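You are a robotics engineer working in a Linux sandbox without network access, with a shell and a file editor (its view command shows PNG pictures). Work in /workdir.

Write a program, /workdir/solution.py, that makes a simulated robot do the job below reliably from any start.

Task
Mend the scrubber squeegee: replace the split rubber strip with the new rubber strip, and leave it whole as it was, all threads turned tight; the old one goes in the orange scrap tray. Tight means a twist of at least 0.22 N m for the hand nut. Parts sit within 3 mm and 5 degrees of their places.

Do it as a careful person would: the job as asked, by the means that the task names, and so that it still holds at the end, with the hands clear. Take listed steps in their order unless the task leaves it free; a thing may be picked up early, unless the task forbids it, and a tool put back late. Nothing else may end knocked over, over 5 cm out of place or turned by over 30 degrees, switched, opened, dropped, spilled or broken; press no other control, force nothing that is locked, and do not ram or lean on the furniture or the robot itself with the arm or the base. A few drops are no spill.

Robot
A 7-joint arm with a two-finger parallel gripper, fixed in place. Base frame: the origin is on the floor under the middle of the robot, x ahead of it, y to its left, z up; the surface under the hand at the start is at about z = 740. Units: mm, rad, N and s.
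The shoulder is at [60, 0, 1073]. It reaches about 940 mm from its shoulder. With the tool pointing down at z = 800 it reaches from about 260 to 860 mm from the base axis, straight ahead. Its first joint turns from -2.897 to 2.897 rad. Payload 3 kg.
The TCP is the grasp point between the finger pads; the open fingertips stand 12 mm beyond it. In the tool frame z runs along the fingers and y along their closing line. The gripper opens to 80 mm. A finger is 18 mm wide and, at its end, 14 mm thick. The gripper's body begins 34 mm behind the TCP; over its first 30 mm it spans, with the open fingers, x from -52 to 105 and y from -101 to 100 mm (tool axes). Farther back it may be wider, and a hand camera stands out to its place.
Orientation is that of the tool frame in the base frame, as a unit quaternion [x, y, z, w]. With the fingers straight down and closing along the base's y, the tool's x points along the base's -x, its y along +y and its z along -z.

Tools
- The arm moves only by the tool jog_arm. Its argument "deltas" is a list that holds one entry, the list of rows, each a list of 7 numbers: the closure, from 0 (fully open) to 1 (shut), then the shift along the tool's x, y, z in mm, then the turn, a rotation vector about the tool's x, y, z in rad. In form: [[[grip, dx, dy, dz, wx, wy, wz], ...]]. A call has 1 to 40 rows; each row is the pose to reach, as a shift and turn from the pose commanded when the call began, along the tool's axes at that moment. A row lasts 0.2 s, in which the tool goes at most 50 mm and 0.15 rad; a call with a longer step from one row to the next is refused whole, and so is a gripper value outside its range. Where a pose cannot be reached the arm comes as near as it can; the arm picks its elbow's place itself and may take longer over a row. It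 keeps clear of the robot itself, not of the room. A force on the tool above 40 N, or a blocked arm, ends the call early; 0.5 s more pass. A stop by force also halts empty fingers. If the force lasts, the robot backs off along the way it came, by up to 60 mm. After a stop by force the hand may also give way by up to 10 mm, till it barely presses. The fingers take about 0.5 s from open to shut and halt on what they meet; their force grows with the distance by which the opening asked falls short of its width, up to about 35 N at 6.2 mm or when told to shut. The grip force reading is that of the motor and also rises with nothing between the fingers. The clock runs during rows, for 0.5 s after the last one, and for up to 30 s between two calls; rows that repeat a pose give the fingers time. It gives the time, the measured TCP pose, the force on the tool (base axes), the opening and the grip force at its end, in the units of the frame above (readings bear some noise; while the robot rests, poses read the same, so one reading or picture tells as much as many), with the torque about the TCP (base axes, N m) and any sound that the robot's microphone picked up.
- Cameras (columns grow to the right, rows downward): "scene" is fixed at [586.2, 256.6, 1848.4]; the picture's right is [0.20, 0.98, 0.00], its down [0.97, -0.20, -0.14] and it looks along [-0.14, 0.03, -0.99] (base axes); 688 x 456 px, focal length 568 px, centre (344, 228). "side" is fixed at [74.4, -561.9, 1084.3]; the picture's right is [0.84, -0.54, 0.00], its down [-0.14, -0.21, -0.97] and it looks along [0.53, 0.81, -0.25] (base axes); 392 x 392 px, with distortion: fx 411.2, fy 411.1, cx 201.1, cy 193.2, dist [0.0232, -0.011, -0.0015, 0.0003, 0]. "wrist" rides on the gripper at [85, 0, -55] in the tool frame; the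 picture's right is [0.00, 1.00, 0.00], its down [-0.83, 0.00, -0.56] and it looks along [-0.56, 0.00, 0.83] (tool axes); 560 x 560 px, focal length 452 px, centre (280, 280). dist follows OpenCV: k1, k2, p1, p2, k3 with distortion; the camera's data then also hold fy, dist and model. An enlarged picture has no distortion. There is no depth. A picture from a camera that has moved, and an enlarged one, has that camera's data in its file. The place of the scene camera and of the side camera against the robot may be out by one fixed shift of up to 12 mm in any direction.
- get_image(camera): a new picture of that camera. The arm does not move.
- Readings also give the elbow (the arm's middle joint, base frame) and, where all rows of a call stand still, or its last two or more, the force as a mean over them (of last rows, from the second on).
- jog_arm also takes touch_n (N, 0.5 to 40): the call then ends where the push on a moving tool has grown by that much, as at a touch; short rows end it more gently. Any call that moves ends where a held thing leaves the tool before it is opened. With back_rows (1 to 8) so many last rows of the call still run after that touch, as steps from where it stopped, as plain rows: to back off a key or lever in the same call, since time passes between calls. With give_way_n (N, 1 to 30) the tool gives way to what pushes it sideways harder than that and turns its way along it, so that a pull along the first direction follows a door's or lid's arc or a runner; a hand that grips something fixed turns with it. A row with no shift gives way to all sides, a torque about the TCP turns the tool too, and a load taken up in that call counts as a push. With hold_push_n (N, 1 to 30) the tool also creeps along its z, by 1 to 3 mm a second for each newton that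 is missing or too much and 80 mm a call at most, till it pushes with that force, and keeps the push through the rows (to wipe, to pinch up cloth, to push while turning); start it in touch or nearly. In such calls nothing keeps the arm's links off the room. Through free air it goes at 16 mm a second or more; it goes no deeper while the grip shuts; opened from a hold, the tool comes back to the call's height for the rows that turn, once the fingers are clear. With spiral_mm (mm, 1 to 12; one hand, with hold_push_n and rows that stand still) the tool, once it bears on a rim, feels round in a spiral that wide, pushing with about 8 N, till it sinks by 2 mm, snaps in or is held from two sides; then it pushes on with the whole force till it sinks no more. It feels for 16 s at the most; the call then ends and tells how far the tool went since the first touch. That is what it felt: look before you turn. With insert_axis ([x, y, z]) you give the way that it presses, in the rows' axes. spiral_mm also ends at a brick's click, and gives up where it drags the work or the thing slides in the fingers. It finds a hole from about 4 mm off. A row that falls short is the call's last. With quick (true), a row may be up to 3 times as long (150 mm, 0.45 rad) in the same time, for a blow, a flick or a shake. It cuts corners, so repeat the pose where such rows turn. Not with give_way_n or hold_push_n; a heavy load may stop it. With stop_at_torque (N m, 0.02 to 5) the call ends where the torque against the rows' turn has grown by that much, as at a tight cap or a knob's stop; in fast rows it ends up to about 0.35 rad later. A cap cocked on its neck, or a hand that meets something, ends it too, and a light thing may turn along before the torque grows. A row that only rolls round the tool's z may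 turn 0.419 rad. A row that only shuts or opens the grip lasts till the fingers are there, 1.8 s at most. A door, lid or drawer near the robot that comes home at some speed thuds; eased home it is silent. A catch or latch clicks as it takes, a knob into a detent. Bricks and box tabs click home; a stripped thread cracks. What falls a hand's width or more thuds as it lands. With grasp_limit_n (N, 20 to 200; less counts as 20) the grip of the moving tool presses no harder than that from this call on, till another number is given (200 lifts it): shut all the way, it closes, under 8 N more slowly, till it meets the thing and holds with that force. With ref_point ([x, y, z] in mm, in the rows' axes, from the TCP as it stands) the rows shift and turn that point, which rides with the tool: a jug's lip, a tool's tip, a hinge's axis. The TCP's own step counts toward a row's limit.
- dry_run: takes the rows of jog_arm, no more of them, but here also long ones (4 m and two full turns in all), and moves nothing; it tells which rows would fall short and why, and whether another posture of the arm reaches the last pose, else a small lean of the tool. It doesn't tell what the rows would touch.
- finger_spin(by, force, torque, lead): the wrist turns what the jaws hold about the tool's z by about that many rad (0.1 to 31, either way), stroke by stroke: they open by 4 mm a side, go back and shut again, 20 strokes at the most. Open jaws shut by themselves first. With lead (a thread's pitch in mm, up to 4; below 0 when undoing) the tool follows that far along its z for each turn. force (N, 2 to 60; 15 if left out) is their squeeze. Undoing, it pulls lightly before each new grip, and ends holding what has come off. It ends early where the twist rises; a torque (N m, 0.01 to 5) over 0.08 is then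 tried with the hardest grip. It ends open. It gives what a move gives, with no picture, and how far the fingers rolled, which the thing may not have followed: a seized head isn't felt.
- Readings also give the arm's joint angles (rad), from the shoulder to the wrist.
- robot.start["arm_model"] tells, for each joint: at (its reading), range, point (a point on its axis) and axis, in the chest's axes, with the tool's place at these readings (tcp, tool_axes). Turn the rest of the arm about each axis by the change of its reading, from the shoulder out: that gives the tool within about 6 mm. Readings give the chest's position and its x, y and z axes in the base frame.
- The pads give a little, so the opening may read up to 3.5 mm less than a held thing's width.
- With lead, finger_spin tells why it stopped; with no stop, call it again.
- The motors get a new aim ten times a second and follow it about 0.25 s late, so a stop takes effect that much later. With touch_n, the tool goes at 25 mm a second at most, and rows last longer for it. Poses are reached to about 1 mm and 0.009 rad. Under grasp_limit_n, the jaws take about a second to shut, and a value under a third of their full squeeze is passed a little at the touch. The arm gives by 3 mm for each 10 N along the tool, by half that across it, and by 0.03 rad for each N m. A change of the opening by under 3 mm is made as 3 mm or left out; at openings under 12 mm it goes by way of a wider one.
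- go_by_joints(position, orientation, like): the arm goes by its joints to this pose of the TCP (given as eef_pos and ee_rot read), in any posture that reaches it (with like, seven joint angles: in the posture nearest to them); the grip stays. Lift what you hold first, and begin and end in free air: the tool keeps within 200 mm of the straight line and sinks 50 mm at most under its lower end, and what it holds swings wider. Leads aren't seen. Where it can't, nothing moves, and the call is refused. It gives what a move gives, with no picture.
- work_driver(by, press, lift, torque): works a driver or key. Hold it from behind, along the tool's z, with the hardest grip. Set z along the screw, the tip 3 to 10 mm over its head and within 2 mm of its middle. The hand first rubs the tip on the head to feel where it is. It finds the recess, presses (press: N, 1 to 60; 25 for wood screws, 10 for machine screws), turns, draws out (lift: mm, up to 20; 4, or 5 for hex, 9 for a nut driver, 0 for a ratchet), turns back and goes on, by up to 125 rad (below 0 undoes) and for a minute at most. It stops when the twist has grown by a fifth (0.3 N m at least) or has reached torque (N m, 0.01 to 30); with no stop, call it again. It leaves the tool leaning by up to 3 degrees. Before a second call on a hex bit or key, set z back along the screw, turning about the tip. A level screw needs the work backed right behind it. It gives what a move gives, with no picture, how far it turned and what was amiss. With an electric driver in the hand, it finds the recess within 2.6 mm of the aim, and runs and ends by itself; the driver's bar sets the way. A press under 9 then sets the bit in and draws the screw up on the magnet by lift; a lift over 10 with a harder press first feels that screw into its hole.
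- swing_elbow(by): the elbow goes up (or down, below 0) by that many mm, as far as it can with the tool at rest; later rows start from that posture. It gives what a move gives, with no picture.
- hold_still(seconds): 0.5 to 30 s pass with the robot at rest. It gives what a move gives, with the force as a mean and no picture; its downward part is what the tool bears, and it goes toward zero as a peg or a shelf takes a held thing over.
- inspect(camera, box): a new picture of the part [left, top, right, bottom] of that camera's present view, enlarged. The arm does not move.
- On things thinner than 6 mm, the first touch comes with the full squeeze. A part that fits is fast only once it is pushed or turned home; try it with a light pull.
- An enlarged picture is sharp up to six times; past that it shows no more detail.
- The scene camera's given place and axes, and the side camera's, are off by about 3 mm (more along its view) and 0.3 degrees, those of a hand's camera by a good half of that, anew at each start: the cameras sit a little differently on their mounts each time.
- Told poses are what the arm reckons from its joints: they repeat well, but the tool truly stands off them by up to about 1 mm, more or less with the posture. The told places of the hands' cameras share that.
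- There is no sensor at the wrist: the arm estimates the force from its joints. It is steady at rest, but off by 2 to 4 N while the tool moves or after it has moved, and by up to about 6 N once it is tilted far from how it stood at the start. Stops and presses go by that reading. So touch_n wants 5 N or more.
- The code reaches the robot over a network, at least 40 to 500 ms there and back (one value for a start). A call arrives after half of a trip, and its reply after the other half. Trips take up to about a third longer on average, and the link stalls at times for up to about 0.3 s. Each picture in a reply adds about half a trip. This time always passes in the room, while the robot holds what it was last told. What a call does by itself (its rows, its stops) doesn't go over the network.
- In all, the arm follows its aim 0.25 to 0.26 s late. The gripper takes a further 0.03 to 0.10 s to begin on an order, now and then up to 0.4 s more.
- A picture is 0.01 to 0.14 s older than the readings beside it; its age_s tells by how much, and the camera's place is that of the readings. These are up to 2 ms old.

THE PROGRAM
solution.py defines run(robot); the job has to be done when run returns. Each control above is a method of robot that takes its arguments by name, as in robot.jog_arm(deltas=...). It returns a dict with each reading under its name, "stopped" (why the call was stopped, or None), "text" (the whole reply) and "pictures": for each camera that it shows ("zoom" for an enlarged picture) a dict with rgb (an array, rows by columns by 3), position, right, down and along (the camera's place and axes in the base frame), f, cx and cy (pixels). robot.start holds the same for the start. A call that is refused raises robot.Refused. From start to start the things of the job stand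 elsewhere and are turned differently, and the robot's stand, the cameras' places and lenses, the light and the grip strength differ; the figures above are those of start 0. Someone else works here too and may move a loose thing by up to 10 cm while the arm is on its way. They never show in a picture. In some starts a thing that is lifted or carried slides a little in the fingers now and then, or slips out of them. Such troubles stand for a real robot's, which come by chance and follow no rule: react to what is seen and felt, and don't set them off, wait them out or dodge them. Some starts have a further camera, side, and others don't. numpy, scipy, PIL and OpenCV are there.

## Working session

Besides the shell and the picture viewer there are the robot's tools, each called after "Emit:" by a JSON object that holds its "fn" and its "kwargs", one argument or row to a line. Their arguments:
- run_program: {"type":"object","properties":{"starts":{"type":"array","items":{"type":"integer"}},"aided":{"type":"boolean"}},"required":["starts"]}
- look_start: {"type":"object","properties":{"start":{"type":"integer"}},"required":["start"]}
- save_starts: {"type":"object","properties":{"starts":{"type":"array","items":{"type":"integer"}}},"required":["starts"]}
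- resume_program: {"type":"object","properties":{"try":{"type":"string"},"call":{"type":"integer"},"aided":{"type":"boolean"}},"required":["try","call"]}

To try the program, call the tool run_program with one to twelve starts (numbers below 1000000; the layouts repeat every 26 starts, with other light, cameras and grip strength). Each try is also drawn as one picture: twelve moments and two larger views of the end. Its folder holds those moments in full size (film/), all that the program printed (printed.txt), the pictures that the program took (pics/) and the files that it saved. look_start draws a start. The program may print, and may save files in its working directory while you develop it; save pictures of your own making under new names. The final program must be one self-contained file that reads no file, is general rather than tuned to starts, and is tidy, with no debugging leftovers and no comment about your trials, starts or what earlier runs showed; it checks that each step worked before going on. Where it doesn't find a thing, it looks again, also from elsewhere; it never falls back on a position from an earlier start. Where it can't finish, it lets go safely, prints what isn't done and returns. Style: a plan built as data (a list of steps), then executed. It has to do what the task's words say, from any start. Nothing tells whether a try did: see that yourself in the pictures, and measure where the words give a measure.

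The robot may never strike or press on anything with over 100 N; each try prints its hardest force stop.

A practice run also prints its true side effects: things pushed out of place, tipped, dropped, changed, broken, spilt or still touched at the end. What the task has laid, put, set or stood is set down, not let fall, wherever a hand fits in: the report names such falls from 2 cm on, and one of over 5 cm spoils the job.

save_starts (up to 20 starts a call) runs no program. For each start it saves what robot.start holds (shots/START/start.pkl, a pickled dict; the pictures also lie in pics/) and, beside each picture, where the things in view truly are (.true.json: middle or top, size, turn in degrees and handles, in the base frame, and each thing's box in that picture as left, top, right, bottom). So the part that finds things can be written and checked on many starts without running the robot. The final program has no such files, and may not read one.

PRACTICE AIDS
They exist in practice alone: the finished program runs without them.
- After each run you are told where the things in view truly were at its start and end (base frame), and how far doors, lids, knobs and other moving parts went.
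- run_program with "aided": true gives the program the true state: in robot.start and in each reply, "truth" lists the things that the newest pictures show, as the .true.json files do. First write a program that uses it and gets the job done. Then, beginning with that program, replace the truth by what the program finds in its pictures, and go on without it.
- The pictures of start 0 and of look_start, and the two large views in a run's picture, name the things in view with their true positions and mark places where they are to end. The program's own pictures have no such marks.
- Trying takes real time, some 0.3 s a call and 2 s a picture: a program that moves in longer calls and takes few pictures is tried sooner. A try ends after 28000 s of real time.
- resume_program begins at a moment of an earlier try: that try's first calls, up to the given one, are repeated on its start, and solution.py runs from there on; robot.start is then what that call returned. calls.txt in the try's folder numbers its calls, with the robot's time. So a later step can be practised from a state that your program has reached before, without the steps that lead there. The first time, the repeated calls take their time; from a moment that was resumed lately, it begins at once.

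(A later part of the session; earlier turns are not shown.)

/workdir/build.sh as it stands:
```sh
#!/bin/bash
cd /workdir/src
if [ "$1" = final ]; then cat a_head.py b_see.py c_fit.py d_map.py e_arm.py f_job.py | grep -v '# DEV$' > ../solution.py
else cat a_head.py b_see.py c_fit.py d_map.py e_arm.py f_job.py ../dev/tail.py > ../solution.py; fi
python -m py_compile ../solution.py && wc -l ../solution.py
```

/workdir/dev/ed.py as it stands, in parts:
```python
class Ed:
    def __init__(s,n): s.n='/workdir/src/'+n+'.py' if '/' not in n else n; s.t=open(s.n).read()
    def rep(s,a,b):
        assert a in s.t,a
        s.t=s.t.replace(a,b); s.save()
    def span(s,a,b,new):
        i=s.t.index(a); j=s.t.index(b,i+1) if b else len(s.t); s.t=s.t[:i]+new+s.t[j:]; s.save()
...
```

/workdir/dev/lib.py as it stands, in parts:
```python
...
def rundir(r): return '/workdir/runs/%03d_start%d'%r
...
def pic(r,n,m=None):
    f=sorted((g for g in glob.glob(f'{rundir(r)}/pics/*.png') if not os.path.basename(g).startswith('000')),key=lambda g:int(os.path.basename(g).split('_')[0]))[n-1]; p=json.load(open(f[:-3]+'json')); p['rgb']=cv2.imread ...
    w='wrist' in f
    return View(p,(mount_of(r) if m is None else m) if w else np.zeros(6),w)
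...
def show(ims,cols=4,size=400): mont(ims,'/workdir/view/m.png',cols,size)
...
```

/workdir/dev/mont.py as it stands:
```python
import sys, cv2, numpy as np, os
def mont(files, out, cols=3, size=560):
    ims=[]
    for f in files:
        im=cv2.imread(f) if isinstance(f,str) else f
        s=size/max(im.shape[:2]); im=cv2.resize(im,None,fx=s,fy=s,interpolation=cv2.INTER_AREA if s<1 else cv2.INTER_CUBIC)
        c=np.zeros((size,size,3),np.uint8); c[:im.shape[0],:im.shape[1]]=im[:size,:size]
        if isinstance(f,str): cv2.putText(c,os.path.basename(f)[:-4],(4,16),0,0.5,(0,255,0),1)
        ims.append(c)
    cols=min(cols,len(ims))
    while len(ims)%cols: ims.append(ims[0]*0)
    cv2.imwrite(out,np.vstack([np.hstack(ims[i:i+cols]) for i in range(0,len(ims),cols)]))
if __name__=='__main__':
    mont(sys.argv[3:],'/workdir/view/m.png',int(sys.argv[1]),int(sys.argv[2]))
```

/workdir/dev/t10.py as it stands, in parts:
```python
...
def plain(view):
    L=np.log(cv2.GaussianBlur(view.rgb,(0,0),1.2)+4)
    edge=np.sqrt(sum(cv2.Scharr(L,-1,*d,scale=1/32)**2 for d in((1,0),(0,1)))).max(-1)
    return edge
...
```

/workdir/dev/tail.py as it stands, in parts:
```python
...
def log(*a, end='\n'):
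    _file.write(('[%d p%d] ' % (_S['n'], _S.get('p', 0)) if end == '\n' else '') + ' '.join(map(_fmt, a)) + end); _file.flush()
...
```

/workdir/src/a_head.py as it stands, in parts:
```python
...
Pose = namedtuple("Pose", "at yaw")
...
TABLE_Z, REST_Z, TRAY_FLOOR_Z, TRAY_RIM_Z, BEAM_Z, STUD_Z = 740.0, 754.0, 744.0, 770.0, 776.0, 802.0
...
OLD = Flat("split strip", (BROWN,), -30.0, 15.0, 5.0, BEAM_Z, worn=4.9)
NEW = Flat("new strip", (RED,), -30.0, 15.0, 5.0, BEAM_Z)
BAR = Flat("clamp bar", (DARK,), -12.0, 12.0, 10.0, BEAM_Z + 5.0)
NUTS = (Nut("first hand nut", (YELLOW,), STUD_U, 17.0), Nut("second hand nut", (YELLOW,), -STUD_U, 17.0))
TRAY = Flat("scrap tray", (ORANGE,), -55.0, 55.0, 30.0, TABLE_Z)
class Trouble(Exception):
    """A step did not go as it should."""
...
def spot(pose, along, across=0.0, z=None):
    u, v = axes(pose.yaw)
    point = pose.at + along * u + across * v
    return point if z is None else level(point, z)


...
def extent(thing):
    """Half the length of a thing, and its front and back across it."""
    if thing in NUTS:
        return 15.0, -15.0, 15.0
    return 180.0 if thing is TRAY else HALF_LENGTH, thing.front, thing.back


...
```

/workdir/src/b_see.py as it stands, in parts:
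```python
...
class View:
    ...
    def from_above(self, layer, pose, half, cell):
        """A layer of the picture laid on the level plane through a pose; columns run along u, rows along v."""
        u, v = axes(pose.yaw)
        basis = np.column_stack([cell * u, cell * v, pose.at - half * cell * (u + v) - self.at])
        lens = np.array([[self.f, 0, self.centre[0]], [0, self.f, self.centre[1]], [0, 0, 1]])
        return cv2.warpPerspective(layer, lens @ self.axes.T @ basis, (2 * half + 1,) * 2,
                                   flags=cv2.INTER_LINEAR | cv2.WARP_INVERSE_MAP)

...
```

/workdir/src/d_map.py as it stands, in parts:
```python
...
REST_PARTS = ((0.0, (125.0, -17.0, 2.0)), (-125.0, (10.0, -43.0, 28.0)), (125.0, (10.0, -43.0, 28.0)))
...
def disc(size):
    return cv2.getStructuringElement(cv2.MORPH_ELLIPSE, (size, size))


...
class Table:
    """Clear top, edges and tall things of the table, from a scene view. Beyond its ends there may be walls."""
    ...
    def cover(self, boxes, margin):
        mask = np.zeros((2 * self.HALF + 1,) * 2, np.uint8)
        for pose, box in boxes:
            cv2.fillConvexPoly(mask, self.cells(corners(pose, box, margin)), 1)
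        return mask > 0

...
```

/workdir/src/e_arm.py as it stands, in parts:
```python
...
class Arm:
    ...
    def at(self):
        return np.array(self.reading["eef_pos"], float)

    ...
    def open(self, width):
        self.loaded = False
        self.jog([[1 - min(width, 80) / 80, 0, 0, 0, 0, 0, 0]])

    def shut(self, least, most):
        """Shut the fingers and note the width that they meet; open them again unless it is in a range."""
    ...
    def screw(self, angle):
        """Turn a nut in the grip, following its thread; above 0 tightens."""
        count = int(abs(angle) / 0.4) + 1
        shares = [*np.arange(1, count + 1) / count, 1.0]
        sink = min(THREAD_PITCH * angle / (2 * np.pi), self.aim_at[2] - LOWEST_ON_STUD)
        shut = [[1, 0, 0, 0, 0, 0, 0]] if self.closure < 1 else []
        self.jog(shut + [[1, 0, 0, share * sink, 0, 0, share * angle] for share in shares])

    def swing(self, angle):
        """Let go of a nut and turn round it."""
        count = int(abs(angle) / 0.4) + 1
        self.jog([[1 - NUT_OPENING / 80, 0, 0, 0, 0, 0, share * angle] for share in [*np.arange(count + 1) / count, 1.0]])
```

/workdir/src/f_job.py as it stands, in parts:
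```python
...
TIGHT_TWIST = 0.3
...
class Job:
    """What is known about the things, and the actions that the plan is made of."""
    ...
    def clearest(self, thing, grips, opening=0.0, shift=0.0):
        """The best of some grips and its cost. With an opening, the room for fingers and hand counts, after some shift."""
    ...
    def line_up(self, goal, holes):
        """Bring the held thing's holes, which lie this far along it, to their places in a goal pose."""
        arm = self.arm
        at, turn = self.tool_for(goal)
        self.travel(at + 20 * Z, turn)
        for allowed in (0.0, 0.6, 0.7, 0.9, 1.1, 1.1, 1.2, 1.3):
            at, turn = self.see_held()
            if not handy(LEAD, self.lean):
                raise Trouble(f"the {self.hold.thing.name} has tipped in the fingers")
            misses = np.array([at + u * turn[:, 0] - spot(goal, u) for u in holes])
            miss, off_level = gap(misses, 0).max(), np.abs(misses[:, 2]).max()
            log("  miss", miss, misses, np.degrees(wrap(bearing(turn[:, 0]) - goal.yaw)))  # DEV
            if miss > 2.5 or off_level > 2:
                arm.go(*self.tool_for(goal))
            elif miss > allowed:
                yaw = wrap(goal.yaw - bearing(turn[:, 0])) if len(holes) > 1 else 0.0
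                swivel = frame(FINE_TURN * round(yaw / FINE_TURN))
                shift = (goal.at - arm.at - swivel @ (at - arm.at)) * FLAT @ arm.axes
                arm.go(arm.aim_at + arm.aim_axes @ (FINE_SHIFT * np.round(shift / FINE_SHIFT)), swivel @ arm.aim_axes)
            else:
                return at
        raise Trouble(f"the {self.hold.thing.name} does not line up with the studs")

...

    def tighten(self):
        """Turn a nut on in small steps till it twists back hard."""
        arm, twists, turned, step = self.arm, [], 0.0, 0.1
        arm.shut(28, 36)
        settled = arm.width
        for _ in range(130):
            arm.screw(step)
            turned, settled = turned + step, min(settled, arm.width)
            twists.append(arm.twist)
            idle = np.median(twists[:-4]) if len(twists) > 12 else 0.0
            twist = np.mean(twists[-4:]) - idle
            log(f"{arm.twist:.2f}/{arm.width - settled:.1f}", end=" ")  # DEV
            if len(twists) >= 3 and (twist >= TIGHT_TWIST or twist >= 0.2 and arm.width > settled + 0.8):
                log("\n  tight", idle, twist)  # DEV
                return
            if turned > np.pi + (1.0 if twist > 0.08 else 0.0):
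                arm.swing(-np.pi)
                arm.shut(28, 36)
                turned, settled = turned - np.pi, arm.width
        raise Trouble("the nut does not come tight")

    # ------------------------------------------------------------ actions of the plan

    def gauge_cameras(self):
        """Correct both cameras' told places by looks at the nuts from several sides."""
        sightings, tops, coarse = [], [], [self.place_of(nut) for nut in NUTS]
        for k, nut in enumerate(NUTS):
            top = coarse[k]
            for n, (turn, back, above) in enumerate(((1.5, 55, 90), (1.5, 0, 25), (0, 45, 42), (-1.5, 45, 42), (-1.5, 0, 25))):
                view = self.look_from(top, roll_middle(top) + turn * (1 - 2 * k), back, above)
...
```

```bash
cd /workdir; cp -r src dev/src_061; grep -h -B1 "  tight" runs/056_start11[3-7]/log.txt runs/061_*/log.txt | cut -c1-520 | head -50; cat dev/ed.py dev/lg.sh dev/sum.sh
```

```text
0.07/0.0 0.02/0.0 0.05/0.0 0.07/0.0 0.09/0.0 0.07/0.0 0.08/0.0 0.00/0.0 0.03/0.0 0.11/0.0 0.06/0.0 -0.04/0.0 -0.01/0.0 -0.06/0.0 -0.04/0.0 -0.01/0.0 -0.07/0.0 0.02/0.0 0.03/0.0 -0.03/0.0 -0.03/0.0 -0.05/0.0 -0.05/0.0 0.01/0.0 -0.02/0.0 -0.08/0.0 -0.03/0.0 -0.04/0.0 -0.03/0.0 0.01/0.0 0.04/0.0 0.00/0.0 -0.02/0.0 -0.04/0.0 -0.13/0.0 -0.15/0.0 -0.12/0.0 -0.15/0.0 -0.19/0.0 -0.16/0.0 -0.08/0.0 -0.06/0.0 -0.08/0.0 0.01/0.0 0.01/0.0 -0.03/0.0 -0.04/0.0 0.01/0.0 0.03/0.0 -0.04/0.0 0.07/0.0 0.16/0.0 0.16/0.0 0.14/0.0 0.11/
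  tight -0.01 0.39
--
0.00/0.0 -0.05/0.0 -0.03/0.0 0.04/0.0 0.09/0.0 0.01/0.0 -0.05/0.0 0.00/0.0 -0.03/0.0 -0.07/0.0 0.00/0.0 0.04/0.0 0.02/0.0 0.04/0.0 -0.01/0.0 0.02/0.0 -0.07/0.0 -0.03/0.0 -0.06/0.0 0.04/0.0 0.01/0.0 0.02/0.0 0.02/0.0 0.02/0.0 0.03/0.0 -0.02/0.0 0.01/0.0 0.01/0.0 0.01/0.0 0.07/0.0 0.03/0.0 -0.05/0.0 -0.02/0.0 -0.05/0.0 -0.10/0.0 -0.14/0.0 -0.09/0.0 -0.02/0.0 -0.04/0.0 -0.05/0.0 0.10/0.0 0.04/0.0 0.06/0.0 0.00/0.0 -0.01/0.0 0.03/0.0 0.06/0.0 0.02/0.0 0.05/0.0 -0.09/0.0 -0.13/0.0 -0.05/0.0 -0.01/0.0 -0.03/0.0 0.06/0.0 
  tight 0.01 0.33
--
-0.16/0.0 -0.02/0.0 0.04/0.0 0.08/0.0 -0.07/0.0 -0.09/0.0 0.02/0.0 -0.04/0.0 -0.04/0.0 -0.09/0.0 0.09/0.0 -0.12/0.0 -0.03/0.0 0.08/0.0 -0.03/0.0 -0.04/0.0 0.05/0.0 0.06/0.0 -0.02/0.0 0.01/0.0 0.06/0.0 -0.13/0.0 -0.01/0.0 -0.11/0.0 -0.02/0.0 0.02/0.0 -0.12/0.0 -0.26/0.0 0.00/0.0 0.07/0.0 0.00/0.0 0.15/0.0 0.09/0.0 -0.05/0.0 0.17/0.0 0.43/0.0 0.52/0.0 0.19/0.0 [376 p78] 
  tight -0.02 0.35
--
0.07/0.0 -0.19/0.0 0.10/0.0 0.17/0.0 0.18/0.0 0.43/0.0 0.37/0.0 0.80/0.0 [459 p97] 
  tight 0.00 0.45
--
0.09/0.0 0.03/0.0 0.02/0.0 0.10/0.0 0.00/0.0 -0.01/0.0 0.02/0.0 0.02/0.0 0.01/0.0 0.01/0.0 0.03/0.0 0.00/0.0 -0.02/0.0 -0.02/0.0 0.05/0.0 -0.02/0.0 0.02/0.0 -0.04/0.0 -0.10/0.0 0.06/0.0 0.12/0.0 0.01/0.0 -0.08/0.0 0.00/0.0 -0.04/0.0 0.06/0.0 0.03/0.0 -0.01/0.0 0.01/0.0 0.08/0.0 0.04/0.0 0.09/0.0 0.10/0.0 0.21/0.0 0.30/0.0 0.34/0.0 0.51/0.1 [416 p88] 
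  tight 0.02 0.32
--
-0.02/0.0 -0.05/0.0 -0.08/0.0 0.07/0.0 -0.05/0.0 0.00/0.0 -0.01/0.0 -0.04/0.0 -0.06/0.0 -0.06/0.0 -0.05/0.0 0.08/0.0 0.03/0.0 -0.09/0.0 -0.03/0.0 -0.03/0.0 -0.06/0.0 -0.06/0.0 -0.01/0.0 -0.07/0.0 -0.06/0.0 0.08/0.0 0.07/0.0 0.07/0.0 0.02/0.0 0.05/0.0 -0.08/0.0 -0.02/0.0 0.00/0.0 -0.05/0.0 0.08/0.0 -0.07/0.0 -0.15/0.0 -0.14/0.0 -0.03/0.0 -0.12/0.0 -0.08/0.0 0.02/0.0 -0.07/0.0 -0.03/0.0 -0.05/0.0 -0.02/0.0 0.01/0.0 -0.05/0.0 -0.08/0.0 -0.12/0.0 -0.12/0.0 0.07/0.0 -0.01/0.0 -0.02/0.0 -0.04/0.0 -0.06/0.0 -0.16/0.0 -0.0
  tight -0.04 0.36
--
-0.14/0.0 -0.06/0.0 -0.11/0.0 -0.14/0.0 -0.05/0.0 -0.10/0.0 -0.03/0.0 0.02/0.0 0.05/0.0 -0.01/0.0 -0.06/0.0 -0.08/0.0 -0.08/0.0 0.03/0.0 -0.04/0.0 -0.13/0.0 -0.07/0.0 -0.04/0.0 0.00/0.0 0.02/0.0 -0.01/0.0 -0.02/0.0 0.00/0.0 -0.08/0.0 0.07/0.0 0.06/0.0 0.07/0.0 0.04/0.0 -0.10/0.0 -0.17/0.0 -0.12/0.0 -0.01/0.0 -0.13/0.0 -0.15/0.0 0.02/0.0 0.00/0.0 0.00/0.0 0.06/0.0 0.01/0.0 -0.03/0.0 0.05/0.0 0.05/0.0 -0.01/0.0 0.03/0.0 -0.02/0.0 0.08/0.0 0.05/0.0 0.03/0.0 0.00/0.0 0.01/0.0 -0.04/0.0 -0.02/0.0 0.02/0.0 -0.06/0.0 -0.1
  tight -0.01 0.37
--
-0.02/0.0 -0.02/0.0 0.00/0.0 0.13/0.0 -0.03/0.0 -0.08/0.0 -0.13/0.0 -0.01/0.0 0.01/0.0 -0.01/0.0 0.09/0.0 -0.05/0.0 -0.05/0.0 -0.06/0.0 -0.13/0.0 -0.10/0.0 -0.06/0.0 -0.12/0.0 -0.07/0.0 -0.19/0.0 -0.05/0.0 -0.11/0.0 0.00/0.0 0.02/0.0 -0.07/0.0 0.06/0.0 -0.03/0.0 0.01/0.0 -0.05/0.0 0.00/0.0 -0.12/0.0 -0.12/0.0 0.04/0.0 -0.07/0.0 0.02/0.0 -0.01/0.0 -0.04/0.0 -0.03/0.0 -0.16/0.0 -0.10/0.0 -0.06/0.0 0.05/0.0 0.10/0.0 0.11/0.0 -0.01/0.0 0.01/0.0 -0.05/0.0 -0.04/0.0 0.01/0.0 0.02/0.0 0.03/0.0 0.00/0.0 0.10/0.0 0.11/0.0 0
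  tight -0.01 0.41
--
-0.04/0.0 0.04/0.0 0.00/0.0 -0.02/0.0 0.03/0.0 0.03/0.0 0.10/0.0 0.08/0.0 0.03/0.0 -0.04/0.0 0.04/0.0 -0.04/0.0 -0.07/0.0 -0.04/0.0 -0.01/0.0 -0.22/0.0 0.07/0.0 0.07/0.0 0.05/0.0 -0.09/0.0 0.07/0.0 -0.02/0.0 0.03/0.0 0.07/0.0 0.11/0.0 0.11/0.0 -0.10/0.0 -0.09/0.0 0.10/0.0 -0.12/0.0 -0.06/0.0 0.01/0.0 0.01/0.0 0.11/0.0 0.28/0.0 0.31/0.0 0.24/0.0 0.28/0.0 0.40/0.0 0.45/0.0 [415 p84] 
  tight 0.03 0.31
--
-0.10/0.0 -0.06/0.0 0.02/0.0 0.01/0.0 0.05/0.0 0.12/0.0 -0.11/0.0 -0.11/0.0 0.05/0.0 0.00/0.0 0.08/0.0 -0.08/0.0 0.11/0.0 0.04/0.0 0.00/0.0 -0.10/0.0 -0.14/0.0 -0.08/0.0 0.03/0.0 -0.06/0.0 -0.12/0.0 0.10/0.0 0.01/0.0 0.05/0.0 0.14/0.0 0.00/0.0 0.15/0.0 0.00/0.0 0.09/0.0 -0.06/0.0 -0.14/0.0 0.04/0.0 0.05/0.0 0.05/0.0 0.16/0.0 0.26/0.0 0.14/0.0 0.37/0.0 0.27/0.0 0.33/0.0 0.34/0.0 [562 p108] 
  tight 0.02 0.31
--
-0.08/0.0 -0.06/0.0 -0.14/0.0 0.06/0.0 0.05/0.0 0.08/0.0 -0.04/0.0 -0.02/0.0 -0.13/0.0 -0.04/0.0 0.13/0.0 -0.01/0.0 -0.01/0.0 -0.07/0.0 0.00/0.0 -0.05/0.0 -0.14/0.0 -0.03/0.0 -0.03/0.0 0.00/0.0 0.02/0.0 -0.06/0.0 -0.13/0.0 -0.15/0.0 -0.13/0.0 0.11/0.0 0.01/0.0 0.09/0.0 0.06/0.0 -0.20/0.0 0.10/0.0 -0.01/0.0 0.06/0.0 -0.23/0.0 -0.08/0.0 0.00/0.0 -0.20/0.0 0.02/0.0 -0.03/0.0 0.02/0.0 0.01/0.0 -0.09/0.0 0.07/0.0 -0.21/0.0 -0.13/0.0 0.07/0.0 -0.05/0.0 -0.18/0.0 0.16/0.0 -0.08/0.0 0.09/0.0 -0.07/0.0 -0.20/0.0 -0.01/0.0 -
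  tight -0.02 0.39
--
-0.06/0.0 -0.02/0.0 -0.08/0.0 -0.12/0.0 -0.09/0.0 0.21/0.0 -0.01/0.0 0.04/0.0 -0.11/0.0 -0.17/0.0 -0.05/0.0 -0.02/0.0 -0.08/0.0 0.03/0.0 0.03/0.0 0.08/0.0 -0.14/0.0 0.07/0.0 -0.01/0.0 -0.18/0.0 0.03/0.0 0.03/0.0 -0.11/0.0 -0.14/0.0 -0.10/0.0 -0.02/0.0 -0.16/0.0 -0.18/0.0 -0.07/0.0 -0.02/0.0 0.14/0.0 0.03/0.0 0.29/0.0 0.30/0.0 0.35/0.0 [567 p98] 
  tight -0.06 0.30
--
0.15/0.0 0.19/0.0 0.19/0.0 0.20/0.0 0.26/0.0 0.24/0.0 0.20/0.0 0.24/0.0 0.21/0.0 0.17/0.0 0.16/0.0 0.18/0.0 0.21/0.0 0.16/0.0 0.29/0.0 0.20/0.0 0.20/0.0 0.17/0.0 0.14/0.0 0.29/0.0 0.24/0.0 0.27/0.0 0.19/0.0 0.27/0.0 0.27/0.0 0.15/0.0 0.32/0.0 0.12/0.0 0.13/0.0 0.15/0.0 0.15/0.0 0.22/0.0 0.10/0.0 0.28/0.0 0.17/0.0 0.19/0.0 0.26/0.0 0.23/0.0 0.24/0.0 0.12/0.0 0.20/0.0 0.25/0.0 0.25/0.0 0.09/0.0 0.18/0.0 0.28/0.0 0.12/0.0 0.29/0.0 0.33/0.0 0.19/0.0 0.27/0.0 0.18/0.0 0.21/0.0 0.15/0.0 0.08/0.0 0.32/0.0 0.23/0.0 0.28/0.
  tight 0.21 0.32
--
0.52/0.0 0.52/0.0 0.59/0.0 [627 p106] 
  tight 0.20 0.30
--
0.06/0.0 0.07/0.0 0.11/0.0 0.04/0.0 0.02/0.0 0.12/0.0 0.05/0.0 0.08/0.0 0.08/0.0 0.07/0.0 0.10/0.0 0.04/0.0 0.13/0.0 -0.08/0.0 -0.09/0.0 -0.08/0.0 0.00/0.0 0.07/0.0 0.08/0.0 -0.07/0.0 0.09/0.0 0.11/0.0 0.11/0.0 -0.05/0.0 0.15/0.0 0.18/0.0 0.10/0.3 0.17/0.3 0.15/0.3 0.07/0.3 -0.01/0.0 -0.07/0.0 0.13/0.0 0.14/0.0 -0.02/0.0 0.12/0.0 0.22/0.0 0.20/0.0 0.11/0.0 0.04/0.0 0.01/0.0 0.05/0.0 -0.01/0.0 0.10/0.0 -0.05/0.0 0.04/0.0 0.10/0.0 0.06/0.0 -0.06/0.0 0.09/0.0 0.00/0.0 0.08/0.0 0.07/0.0 0.01/0.0 0.08/0.0 0.09/0.0 0.09/
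  tight 0.08 0.38
--
0.02/0.0 0.19/0.0 -0.02/0.0 0.02/0.0 -0.02/0.0 0.09/0.0 0.08/0.0 0.17/0.0 0.01/0.0 0.07/0.0 0.07/0.0 0.12/0.0 0.02/0.0 0.10/0.0 0.01/0.0 0.06/0.0 0.14/0.0 -0.02/0.0 0.03/0.0 0.08/0.0 -0.01/0.0 0.07/0.0 0.19/0.0 0.13/0.0 0.21/0.0 0.13/0.0 0.01/0.0 0.02/0.0 0.04/0.0 0.08/0.0 0.09/0.0 0.02/0.0 0.12/0.0 0.12/0.0 0.16/0.0 0.15/0.0 0.19/0.0 0.17/0.0 0.02/0.0 -0.02/0.0 0.14/0.0 0.08/0.0 0.16/0.0 0.10/0.0 0.09/0.0 0.08/0.0 0.07/0.0 0.00/0.0 0.18/0.0 0.14/0.0 0.05/0.0 0.23/0.0 0.23/0.0 0.15/0.0 0.14/0.0 -0.07/0.0 -0.06/0.0 
  tight 0.08 0.31
--
0.05/0.0 -0.11/0.0 -0.20/0.0 -0.09/0.0 -0.12/0.0 -0.02/0.0 -0.02/0.0 -0.11/0.0 -0.20/0.0 -0.03/0.0 -0.08/0.0 0.13/0.0 0.10/0.0 0.03/0.0 0.08/0.0 0.06/0.0 0.05/0.0 -0.14/0.0 -0.09/0.0 0.04/0.0 -0.11/0.0 0.19/0.0 -0.08/0.0 0.04/0.0 0.04/0.0 0.02/0.0 0.06/0.0 0.16/0.0 0.05/0.0 0.03/0.0 -0.20/0.0 0.02/0.0 -0.14/0.0 -0.08/0.0 -0.28/0.0 0.01/0.0 -0.29/0.0 -0.13/0.0 -0.01/0.0 -0.11/0.0 -0.11/0.0 0.04/0.0 0.00/0.0 -0.10/0.0 -0.12/0.0 -0.05/0.0 0.00/0.0 -0.08/0.0 -0.08/0.0 -0.02/0.0 -0.03/0.0 -0.15/0.0 -0.20/0.0 -0.01/0.0 -
  tight -0.02 0.35
class Ed:
    def __init__(s,n): s.n='/workdir/src/'+n+'.py' if '/' not in n else n; s.t=open(s.n).read()
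    def rep(s,a,b):
        assert a in s.t,a
        s.t=s.t.replace(a,b); s.save()
    def span(s,a,b,new):
        i=s.t.index(a); j=s.t.index(b,i+1) if b else len(s.t); s.t=s.t[:i]+new+s.t[j:]; s.save()
    def save(s): open(s.n,'w').write(s.t)
#!/bin/bash
grep -v ' survey ' /workdir/runs/$1/log.txt | sed 's/<run_path>.Trouble: //; s/  */ /g' | cut -c1-${2:-190}
#!/bin/bash
# one line per start: drops, landing poses, troubles
for d in /workdir/runs/$1_start*; do echo "$(basename $d): drops $(grep -c 'STOP INJECT\|STOP.*held thing left' $d/log.txt) presses $(grep -c ' press ' $d/log.txt) troubles $(grep -c TROUBLE $d/log.txt) last: $(grep STEP $d/log.txt | tail -1 | cut -d' ' -f4-8)"; done
```

```bash
cd /workdir/src; export PYTHONPATH=../dev; python - <<'E'
from ed import Ed
e=Ed('f_job')
e.span('    def tighten(self):','    # ------------------------------------------------------------ actions', '''    def tighten(self):
        """Turn a nut on in small steps till it twists back hard. The first steps, with open fingers, tell the idle reading."""
        arm, twists, turned, step = self.arm, [], 0.0, 0.1
        for _ in range(12):
            arm.swing(step)
            twists.append(arm.twist)
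        arm.swing(-step * len(twists))
        log("  idle", twists)  # DEV
        arm.shut(28, 36)
        settled = arm.width
        for _ in range(130):
            arm.screw(step)
            turned, settled = turned + step, min(settled, arm.width)
            twists.append(arm.twist)
            twist = np.mean(twists[-4:]) - np.median(twists[:-4])
            log(f"{arm.twist:.2f}/{arm.width - settled:.1f}", end=" ")  # DEV
            if twist >= TIGHT_TWIST or twist >= 0.2 and arm.width > settled + 0.8:
                log("\\n  tight", np.median(twists[:-4]), twist)  # DEV
                return
            if turned > np.pi + (1.0 if twist > 0.08 else 0.0):
                arm.swing(-np.pi)
                arm.shut(28, 36)
                turned, settled = turned - np.pi, arm.width
        raise Trouble("the nut does not come tight")

''')
e.rep('has tipped in the fingers','sits askew in the fingers')
E
cd ..; cat dev/lib.py | head -60; grep -n "TROUBLE\|STEP\|MOVED" runs/061_start8/log.txt | cut -c1-200; tail -3 runs/061_start8/states.txt | cut -c1-900
```

```text
import json,glob,pickle,os,sys,time
os.chdir('/tmp')
exec(open('/workdir/solution.py').read())
sys.path.insert(0,'/workdir/dev')
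from mont import mont
def rundir(r): return '/workdir/runs/%03d_start%d'%r
def mount_of(r):
    for l in open(rundir(r)+'/log.txt'):
        if ' mount ' in l: m=np.array(l.split('mount [')[1].split(']')[0].split(),float)/[1,1,1,1e3,1e3,1e3]
    return m
def pic(r,n,m=None):
    f=sorted((g for g in glob.glob(f'{rundir(r)}/pics/*.png') if not os.path.basename(g).startswith('000')),key=lambda g:int(os.path.basename(g).split('_')[0]))[n-1]; p=json.load(open(f[:-3]+'json')); p['rgb']=cv2.imread(f)[:,:,::-1].copy()
    w='wrist' in f
    return View(p,(mount_of(r) if m is None else m) if w else np.zeros(6),w)
def zoom(V,P,pts=(),half=50,k=4):
    c=np.rint(V.project(P)).astype(int); im=cv2.warpAffine(V.rgb[:,:,::-1],np.array([[k,0,k*(half-c[0])],[0,k,k*(half-c[1])]],float),(2*half*k,)*2,flags=cv2.INTER_CUBIC)
    im=np.clip(im*1.3,0,255).astype(np.uint8)
    for q in pts: cv2.circle(im,tuple(np.rint((V.project(q)-c+half)*k).astype(int).tolist()),1,(0,255,0),-1)
    return im
def show(ims,cols=4,size=400): mont(ims,'/workdir/view/m.png',cols,size)
PAL=np.array([[128,128,128],[0,0,255],[0,255,255],[0,140,255],[40,80,130],[0,0,0]],np.uint8)
def load(f):
    p=json.load(open(f[:-3]+'json')); p['rgb']=cv2.imread(f)[:,:,::-1].copy(); return p
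def shot(n):
    return pickle.load(open(f'/workdir/shots/{n}/start.pkl','rb')),json.load(open(f'/workdir/shots/{n}/pics/000_scene.true.json'))['things']
def bgr(V): return np.clip(V.rgb[:,:,::-1],0,255).astype(np.uint8).copy()
1:[0 p0] STEP gauge the cameras
9:[23 p11] STEP take off the first hand nut
19:[71 p18]   MOVED first hand nut [-153.52 128.8 0. ] 251.14 16.04
22:[76 p18] STEP take off the second hand nut
35:[124 p25]   MOVED second hand nut [-190.81 109.3 0. ] 294.90 3.44
38:[130 p25] STEP take off the clamp bar
52:[145 p29]   MOVED clamp bar [-141.78 -115.99 0. ] 439.44 0.00
54:[151 p29] STEP put the split strip in the scrap tray
73:[183 p36] STEP lay the new strip on the studs
106:[224 p47] STEP lay the clamp bar on the studs
138:[287 p61] TROUBLE <run_path>.Unseen: the hole of the clamp bar is not where it should be < carry_out lay_on line_up see_held see_hole match [0. 0.]
177:[366 p78] TROUBLE <run_path>.Unseen: the hole of the clamp bar is not where it should be < carry_out lay_on line_up see_held see_hole match [0. 0.]
216:[445 p95] TROUBLE <run_path>.Unseen: the hole of the clamp bar is not where it should be < carry_out lay_on line_up see_held see_hole match [0. 0.]
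255:[524 p112] TROUBLE <run_path>.Unseen: the hole of the clamp bar is not where it should be < carry_out lay_on line_up see_held see_hole match [0. 0.]
294:[603 p129] TROUBLE <run_path>.Unseen: the hole of the clamp bar is not where it should be < carry_out lay_on line_up see_held see_hole match [0. 0.]
334:[682 p146] TROUBLE <run_path>.Unseen: the hole of the clamp bar is not where it should be < carry_out lay_on line_up see_held see_hole match [0. 0.]
373:[761 p163] TROUBLE <run_path>.Unseen: the hole of the clamp bar is not where it should be < carry_out lay_on line_up see_held see_hole match [0. 0.]
431:[860 p185] STEP screw the first hand nut on tight
445:[884 p192] TROUBLE <run_path>.Trouble: the first hand nut has tipped in the fingers < carry_out screw_on_nut set_on_stud line_up match [0.94 7.26]
472:[989 p207] TROUBLE <run_path>.Trouble: stopped in row 1: the force on the tool passed its limit at 40 N (the readings are from after the stop); the commanded pose is now the measured one < carry_o
481:[1014 p212] STEP screw the second hand nut on tight
491:[1036 p219] TROUBLE <run_path>.Trouble: the second hand nut has tipped in the fingers < carry_out screw_on_nut set_on_stud line_up match [1.04 8.46]
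520:[1149 p236] STEP stand clear
{'n': 1014, 'step': 'screw the second hand nut on tight', 'mount': [1.7670761192118785, 0.21977825858242367, 0.7115428849112347, -0.00012421621372209419, 0.0010916785030093566, 0.0040668803705493535], 'shift': [4.457271883617892, -6.307422739830585, 0.0], 'mounted': ['new strip', 'clamp bar', 'first hand nut'], 'loose': {'scrap tray': ([234.98174692268825, -413.98497925339285, 770.0], -3.7947963267948963), 'second hand nut': ([341.95447068550175, -82.5324101518325, 757.0], -3.958796326794897)}, 'homes': {'clamp bar': ([571.3104854412079, -121.82461732245876, 750.0], -2.0497088682009292), 'first hand nut': ([375.62993044858206, -320.6046707259145, 757.0], -3.621730476396031), 'second hand nut': ([534.5084757195683, -189.8261897727437, 757.0], -3.958796326794897), 'split strip': ([229.7448677812091, -420.68005332844984, 749.0], -3.8067963267948963), 'new strip': ([679.2719921883732, 64.027
{'n': 1045, 'step': 'screw the second hand nut on tight', 'mount': [1.7670761192118785, 0.21977825858242367, 0.7115428849112347, -0.00012421621372209419, 0.0010916785030093566, 0.0040668803705493535], 'shift': [4.457271883617892, -6.307422739830585, 0.0], 'mounted': ['new strip', 'clamp bar', 'first hand nut'], 'loose': {'scrap tray': ([234.98174692268825, -413.98497925339285, 770.0], -3.7947963267948963), 'second hand nut': ([534.5084757195683, -189.8261897727437, 757.0], -3.958796326794897)}, 'homes': {'clamp bar': ([571.3104854412079, -121.82461732245876, 750.0], -2.0497088682009292), 'first hand nut': ([375.62993044858206, -320.6046707259145, 757.0], -3.621730476396031), 'second hand nut': ([534.5084757195683, -189.8261897727437, 757.0], -3.958796326794897), 'split strip': ([229.7448677812091, -420.68005332844984, 749.0], -3.8067963267948963), 'new strip':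 ([679.2719921883732, 64.027
{'n': 1149, 'step': 'stand clear', 'mount': [1.7670761192118785, 0.21977825858242367, 0.7115428849112347, -0.00012421621372209419, 0.0010916785030093566, 0.0040668803705493535], 'shift': [4.457271883617892, -6.307422739830585, 0.0], 'mounted': ['new strip', 'clamp bar', 'first hand nut', 'second hand nut'], 'loose': {'scrap tray': ([234.98174692268825, -413.98497925339285, 770.0], -3.7947963267948963)}, 'homes': {'clamp bar': ([571.3104854412079, -121.82461732245876, 750.0], -2.0497088682009292), 'first hand nut': ([375.62993044858206, -320.6046707259145, 757.0], -3.621730476396031), 'second hand nut': ([534.5084757195683, -189.8261897727437, 757.0], -3.958796326794897), 'split strip': ([229.7448677812091, -420.68005332844984, 749.0], -3.8067963267948963), 'new strip': ([679.2719921883732, 64.02745669746828, 759.4293897510706], 2.368913545928433)}, 'dropped': [], 'sq': ([356.980510308284
```

```bash
cd /workdir/src; export PYTHONPATH=../dev; python - <<'E'
from ed import Ed
e=Ed('f_job')
e.rep('''        self.table = Table(views[0], self.squeegee, [(pose, extent(thing)) for thing, pose in self.loose.items()])
''','''        self.table = Table(views[0], self.squeegee, self.loose[TRAY], self.low_things())
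''')
e.span('    def obstacles(self, thing):','    def clearest(','''    def low_things(self, but=None):
        """Poses and extents of the loose parts and of the rest that the new strip lay on."""
        boxes = [(pose, extent(thing)) for thing, pose in self.loose.items() if thing not in (but, TRAY)]
        rest = self.homes.get(NEW)
        if rest and rest.at[2] > REST_Z:
            boxes += [(Pose(spot(rest, u), rest.yaw), box) for u, box in REST_PARTS]
        return boxes

    def obstacles(self, thing):
        return self.table.obstacles(self.low_things(but=thing), self.squeegee, self.loose[TRAY])

''')
e=Ed('d_map')
e.rep('def __init__(self, view, squeegee, low_things):','def __init__(self, view, squeegee, tray, parts):')
e.span('        _, regions = cv2.connectedComponents','        low = self.cover(','''        plain = cv2.morphologyEx(plain.astype(np.uint8), cv2.MORPH_OPEN, disc(7))
        _, regions = cv2.connectedComponents(plain | self.cover(parts, 25), connectivity=4)
        clear = np.isin(regions, np.flatnonzero(np.bincount(regions[beside])[1:] > 20) + 1) & (plain > 0)
        low_things = [(tray, extent(TRAY)), *parts]
''')
E
cd ..; ./build.sh; sed -n 106,138p runs/061_start8/log.txt | cut -c1-200; grep -n "lay the clamp" runs/061_start8/states.txt | head -1 | cut -c1-1200
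```

```text
1775 ../solution.py
[224 p47] STEP lay the clamp bar on the studs
[225 p47] KEY out of reach, approached as far as the arm can row 1
[225 p47]     elbow raised 102.02 [-0.92 -0.11 0.36 2.98 0.15 0.27 -1.44] [-0.07 0.11 0.38] clock: 405.4 eef_pos: [322.8, -179.1, 840.5] ee_rot: [-0.362, 0.932, -0.001, 0.001] contact_force: [-2.9, 1.
[229 p48]   survey first hand nut [ 213.25 -186.43 757. ] -207.51 0.90
[229 p48]   survey second hand nut [341.95 -82.53 757. ] -226.82 0.91
[229 p48]   survey clamp bar [ 428.03 -237.71 750. ] -125.69 0.97
[229 p48]   survey squeegee [ 356.22 -158.93 740. ] -137.22 0.91
[232 p49]   near clamp bar [ 430.87 -242.24 750. ] -127.07 1.00
[235 p50]   flat [ 429.59 -239.02 749.52] [-126.08 0.59] [51 51 51 51]
[235 p50]   drag costs [ -34. 4416. 814. 349. 322. 429. 627. 72. 89. 363. 648.]
[235 p50]   grip cost 215.67
[242 p50]     T in hand clamp bar [39.11 0.54 8.26 0. ]
[249 p52]   set down short 0.30
[250 p52]     T clamp bar [ 572. -122. 745. -117. 0.]
[255 p53]   survey first hand nut [ 213.25 -186.43 757. ] -207.51 0.91
[255 p53]   survey second hand nut [341.95 -82.53 757. ] -226.82 0.91
[255 p53]   survey clamp bar [ 570.91 -120.47 750. ] -117.10 0.98
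[255 p53]   survey squeegee [ 356.22 -158.93 740. ] -137.22 0.91
[258 p54]   near clamp bar [ 575.27 -125. 750. ] -118.47 1.00
[261 p55]   flat [ 572.47 -122.16 749.54] [-117.31 0.48] [51 51 51 51]
[261 p55]   drag costs [1660. 337. 705. 960. 3047. 4364. 5663. 6831. 2791. 1948. 1950.]
[261 p55]   press [ -0. -55. 0.] -20 -8 3 200.71
[266 p55]   touched 750.40 -199.77 105.56
[267 p55]     T clamp bar [ 524. -97. 745. -116. 0.]
[271 p56]   near clamp bar [524.05 -98.27 750. ] -116.16 1.00
[271 p56]   near clamp bar [523.81 -98.15 750.2 ] -116.16 1.00
[271 p56]   rough [523.81 -98.15 750.2 ] [-116.4 -0.48] [86 88 67 85]
[273 p57]   flat [524.32 -97.26 750.02] [-116.39 0.37] [71 71 61 71]
[273 p57]   drag costs [ 74. 1840. 298. 189. 721. 1061. 2024. 2741. 196. 225. 269.]
[273 p57]   grip cost 324.06
[279 p57]     T in hand clamp bar [19.03 -0.35 8.15 0. ]
[285 p60]   studs [[ 431. -91.27 802. ] [ 283.39 -226.17 802. ]] 199.97
[287 p61] TROUBLE <run_path>.Unseen: the hole of the clamp bar is not where it should be < carry_out lay_on line_up see_held see_hole match [0. 0.]
6:{'n': 224, 'step': 'lay the clamp bar on the studs', 'mount': [1.7670761192118785, 0.21977825858242367, 0.7115428849112347, -0.00012421621372209419, 0.0010916785030093566, 0.0040668803705493535], 'shift': [4.457271883617892, -6.307422739830585, 0.0], 'mounted': ['new strip'], 'loose': {'scrap tray': ([234.98174692268825, -413.98497925339285, 770.0], -3.7947963267948963), 'first hand nut': ([213.24575114251644, -186.42800244451945, 757.0], -3.621730476396031), 'second hand nut': ([341.95447068550175, -82.5324101518325, 757.0], -3.958796326794897), 'clamp bar': ([438.52752377400185, -223.08717578272808, 750.0], -2.1937088682009294)}, 'homes': {'clamp bar': ([571.3104854412079, -121.82461732245876, 750.0], -2.0497088682009292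), 'first hand nut': ([375.62993044858206, -320.6046707259145, 757.0], -3.621730476396031), 'second hand nut': ([534.5084757195683, -189.8261897727437, 757.0], -3.958796326794897), 'split strip': ([229.7448677812091, -420.68005332844984, 749.0], -3.8067963267948963), 'new strip': ([679.2719921883732, 64.02745669746828, 759.4293897510706], 2.368913545928433)}, 'dropped': [], 'sq': ([357.6346864641397, -158.9886020492978, 740.0], -2.400909874672709)}
```

```bash
cd /workdir; cat > dev/t_map2.py <<'E'
exec(open('/workdir/dev/lib.py').read())
N={k.name:k for k in (OLD,NEW,BAR,TRAY,*NUTS)}
def tab(r,p,over={}):
    st=[eval(l) for l in open(rundir(r)+'/states.txt') if 'lay the clamp' in l][0]
    P=lambda d:{N[k]:Pose(np.array(v[0]),v[1]) for k,v in d.items()}
    j=Job.__new__(Job); j.loose=P({**st['loose'],**over}); j.homes=P(st['homes']); j.squeegee=Pose(np.array(st['sq'][0]),st['sq'][1])
    V=pic(r,p); V.at=V.at+st['shift']
    T=Table(V,j.squeegee,j.loose[TRAY],j.low_things())
    im=np.clip(V.from_above(V.rgb,T.pose,T.HALF,T.CELL)[:,:,::-1],0,255).astype(np.uint8).copy()
    im[T.clear>0]=im[T.clear>0]*[.6,1,.6]; im[T.headroom<0]=im[T.headroom<0]*[.5,.5,1]
    return im
ims=[tab((61,8),53,{'clamp bar':([570.9,-120.5,750],-2.04)})]
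for d in sorted(glob.glob('/workdir/runs/061_start*'))+sorted(glob.glob('/workdir/runs/060_start*'))[:5]:
    r=(int(os.path.basename(d)[:3]),int(d.split('start')[1]))
    L=open(d+'/log.txt').read().split('STEP lay the clamp')[1].split('\n')
    l=[l for l in L if 'survey clamp bar' in l][0]; p=int(l.split(' p')[1].split(']')[0])
    v=l.split('bar [')[1].split(']'); 
    ims.append(tab(r,p,{'clamp bar':([float(x) for x in v[0].split()],np.radians(float(v[1].split()[0])))}))
show(ims,4,400)
E
python dev/t_map2.py
```

```text
(no output)
```

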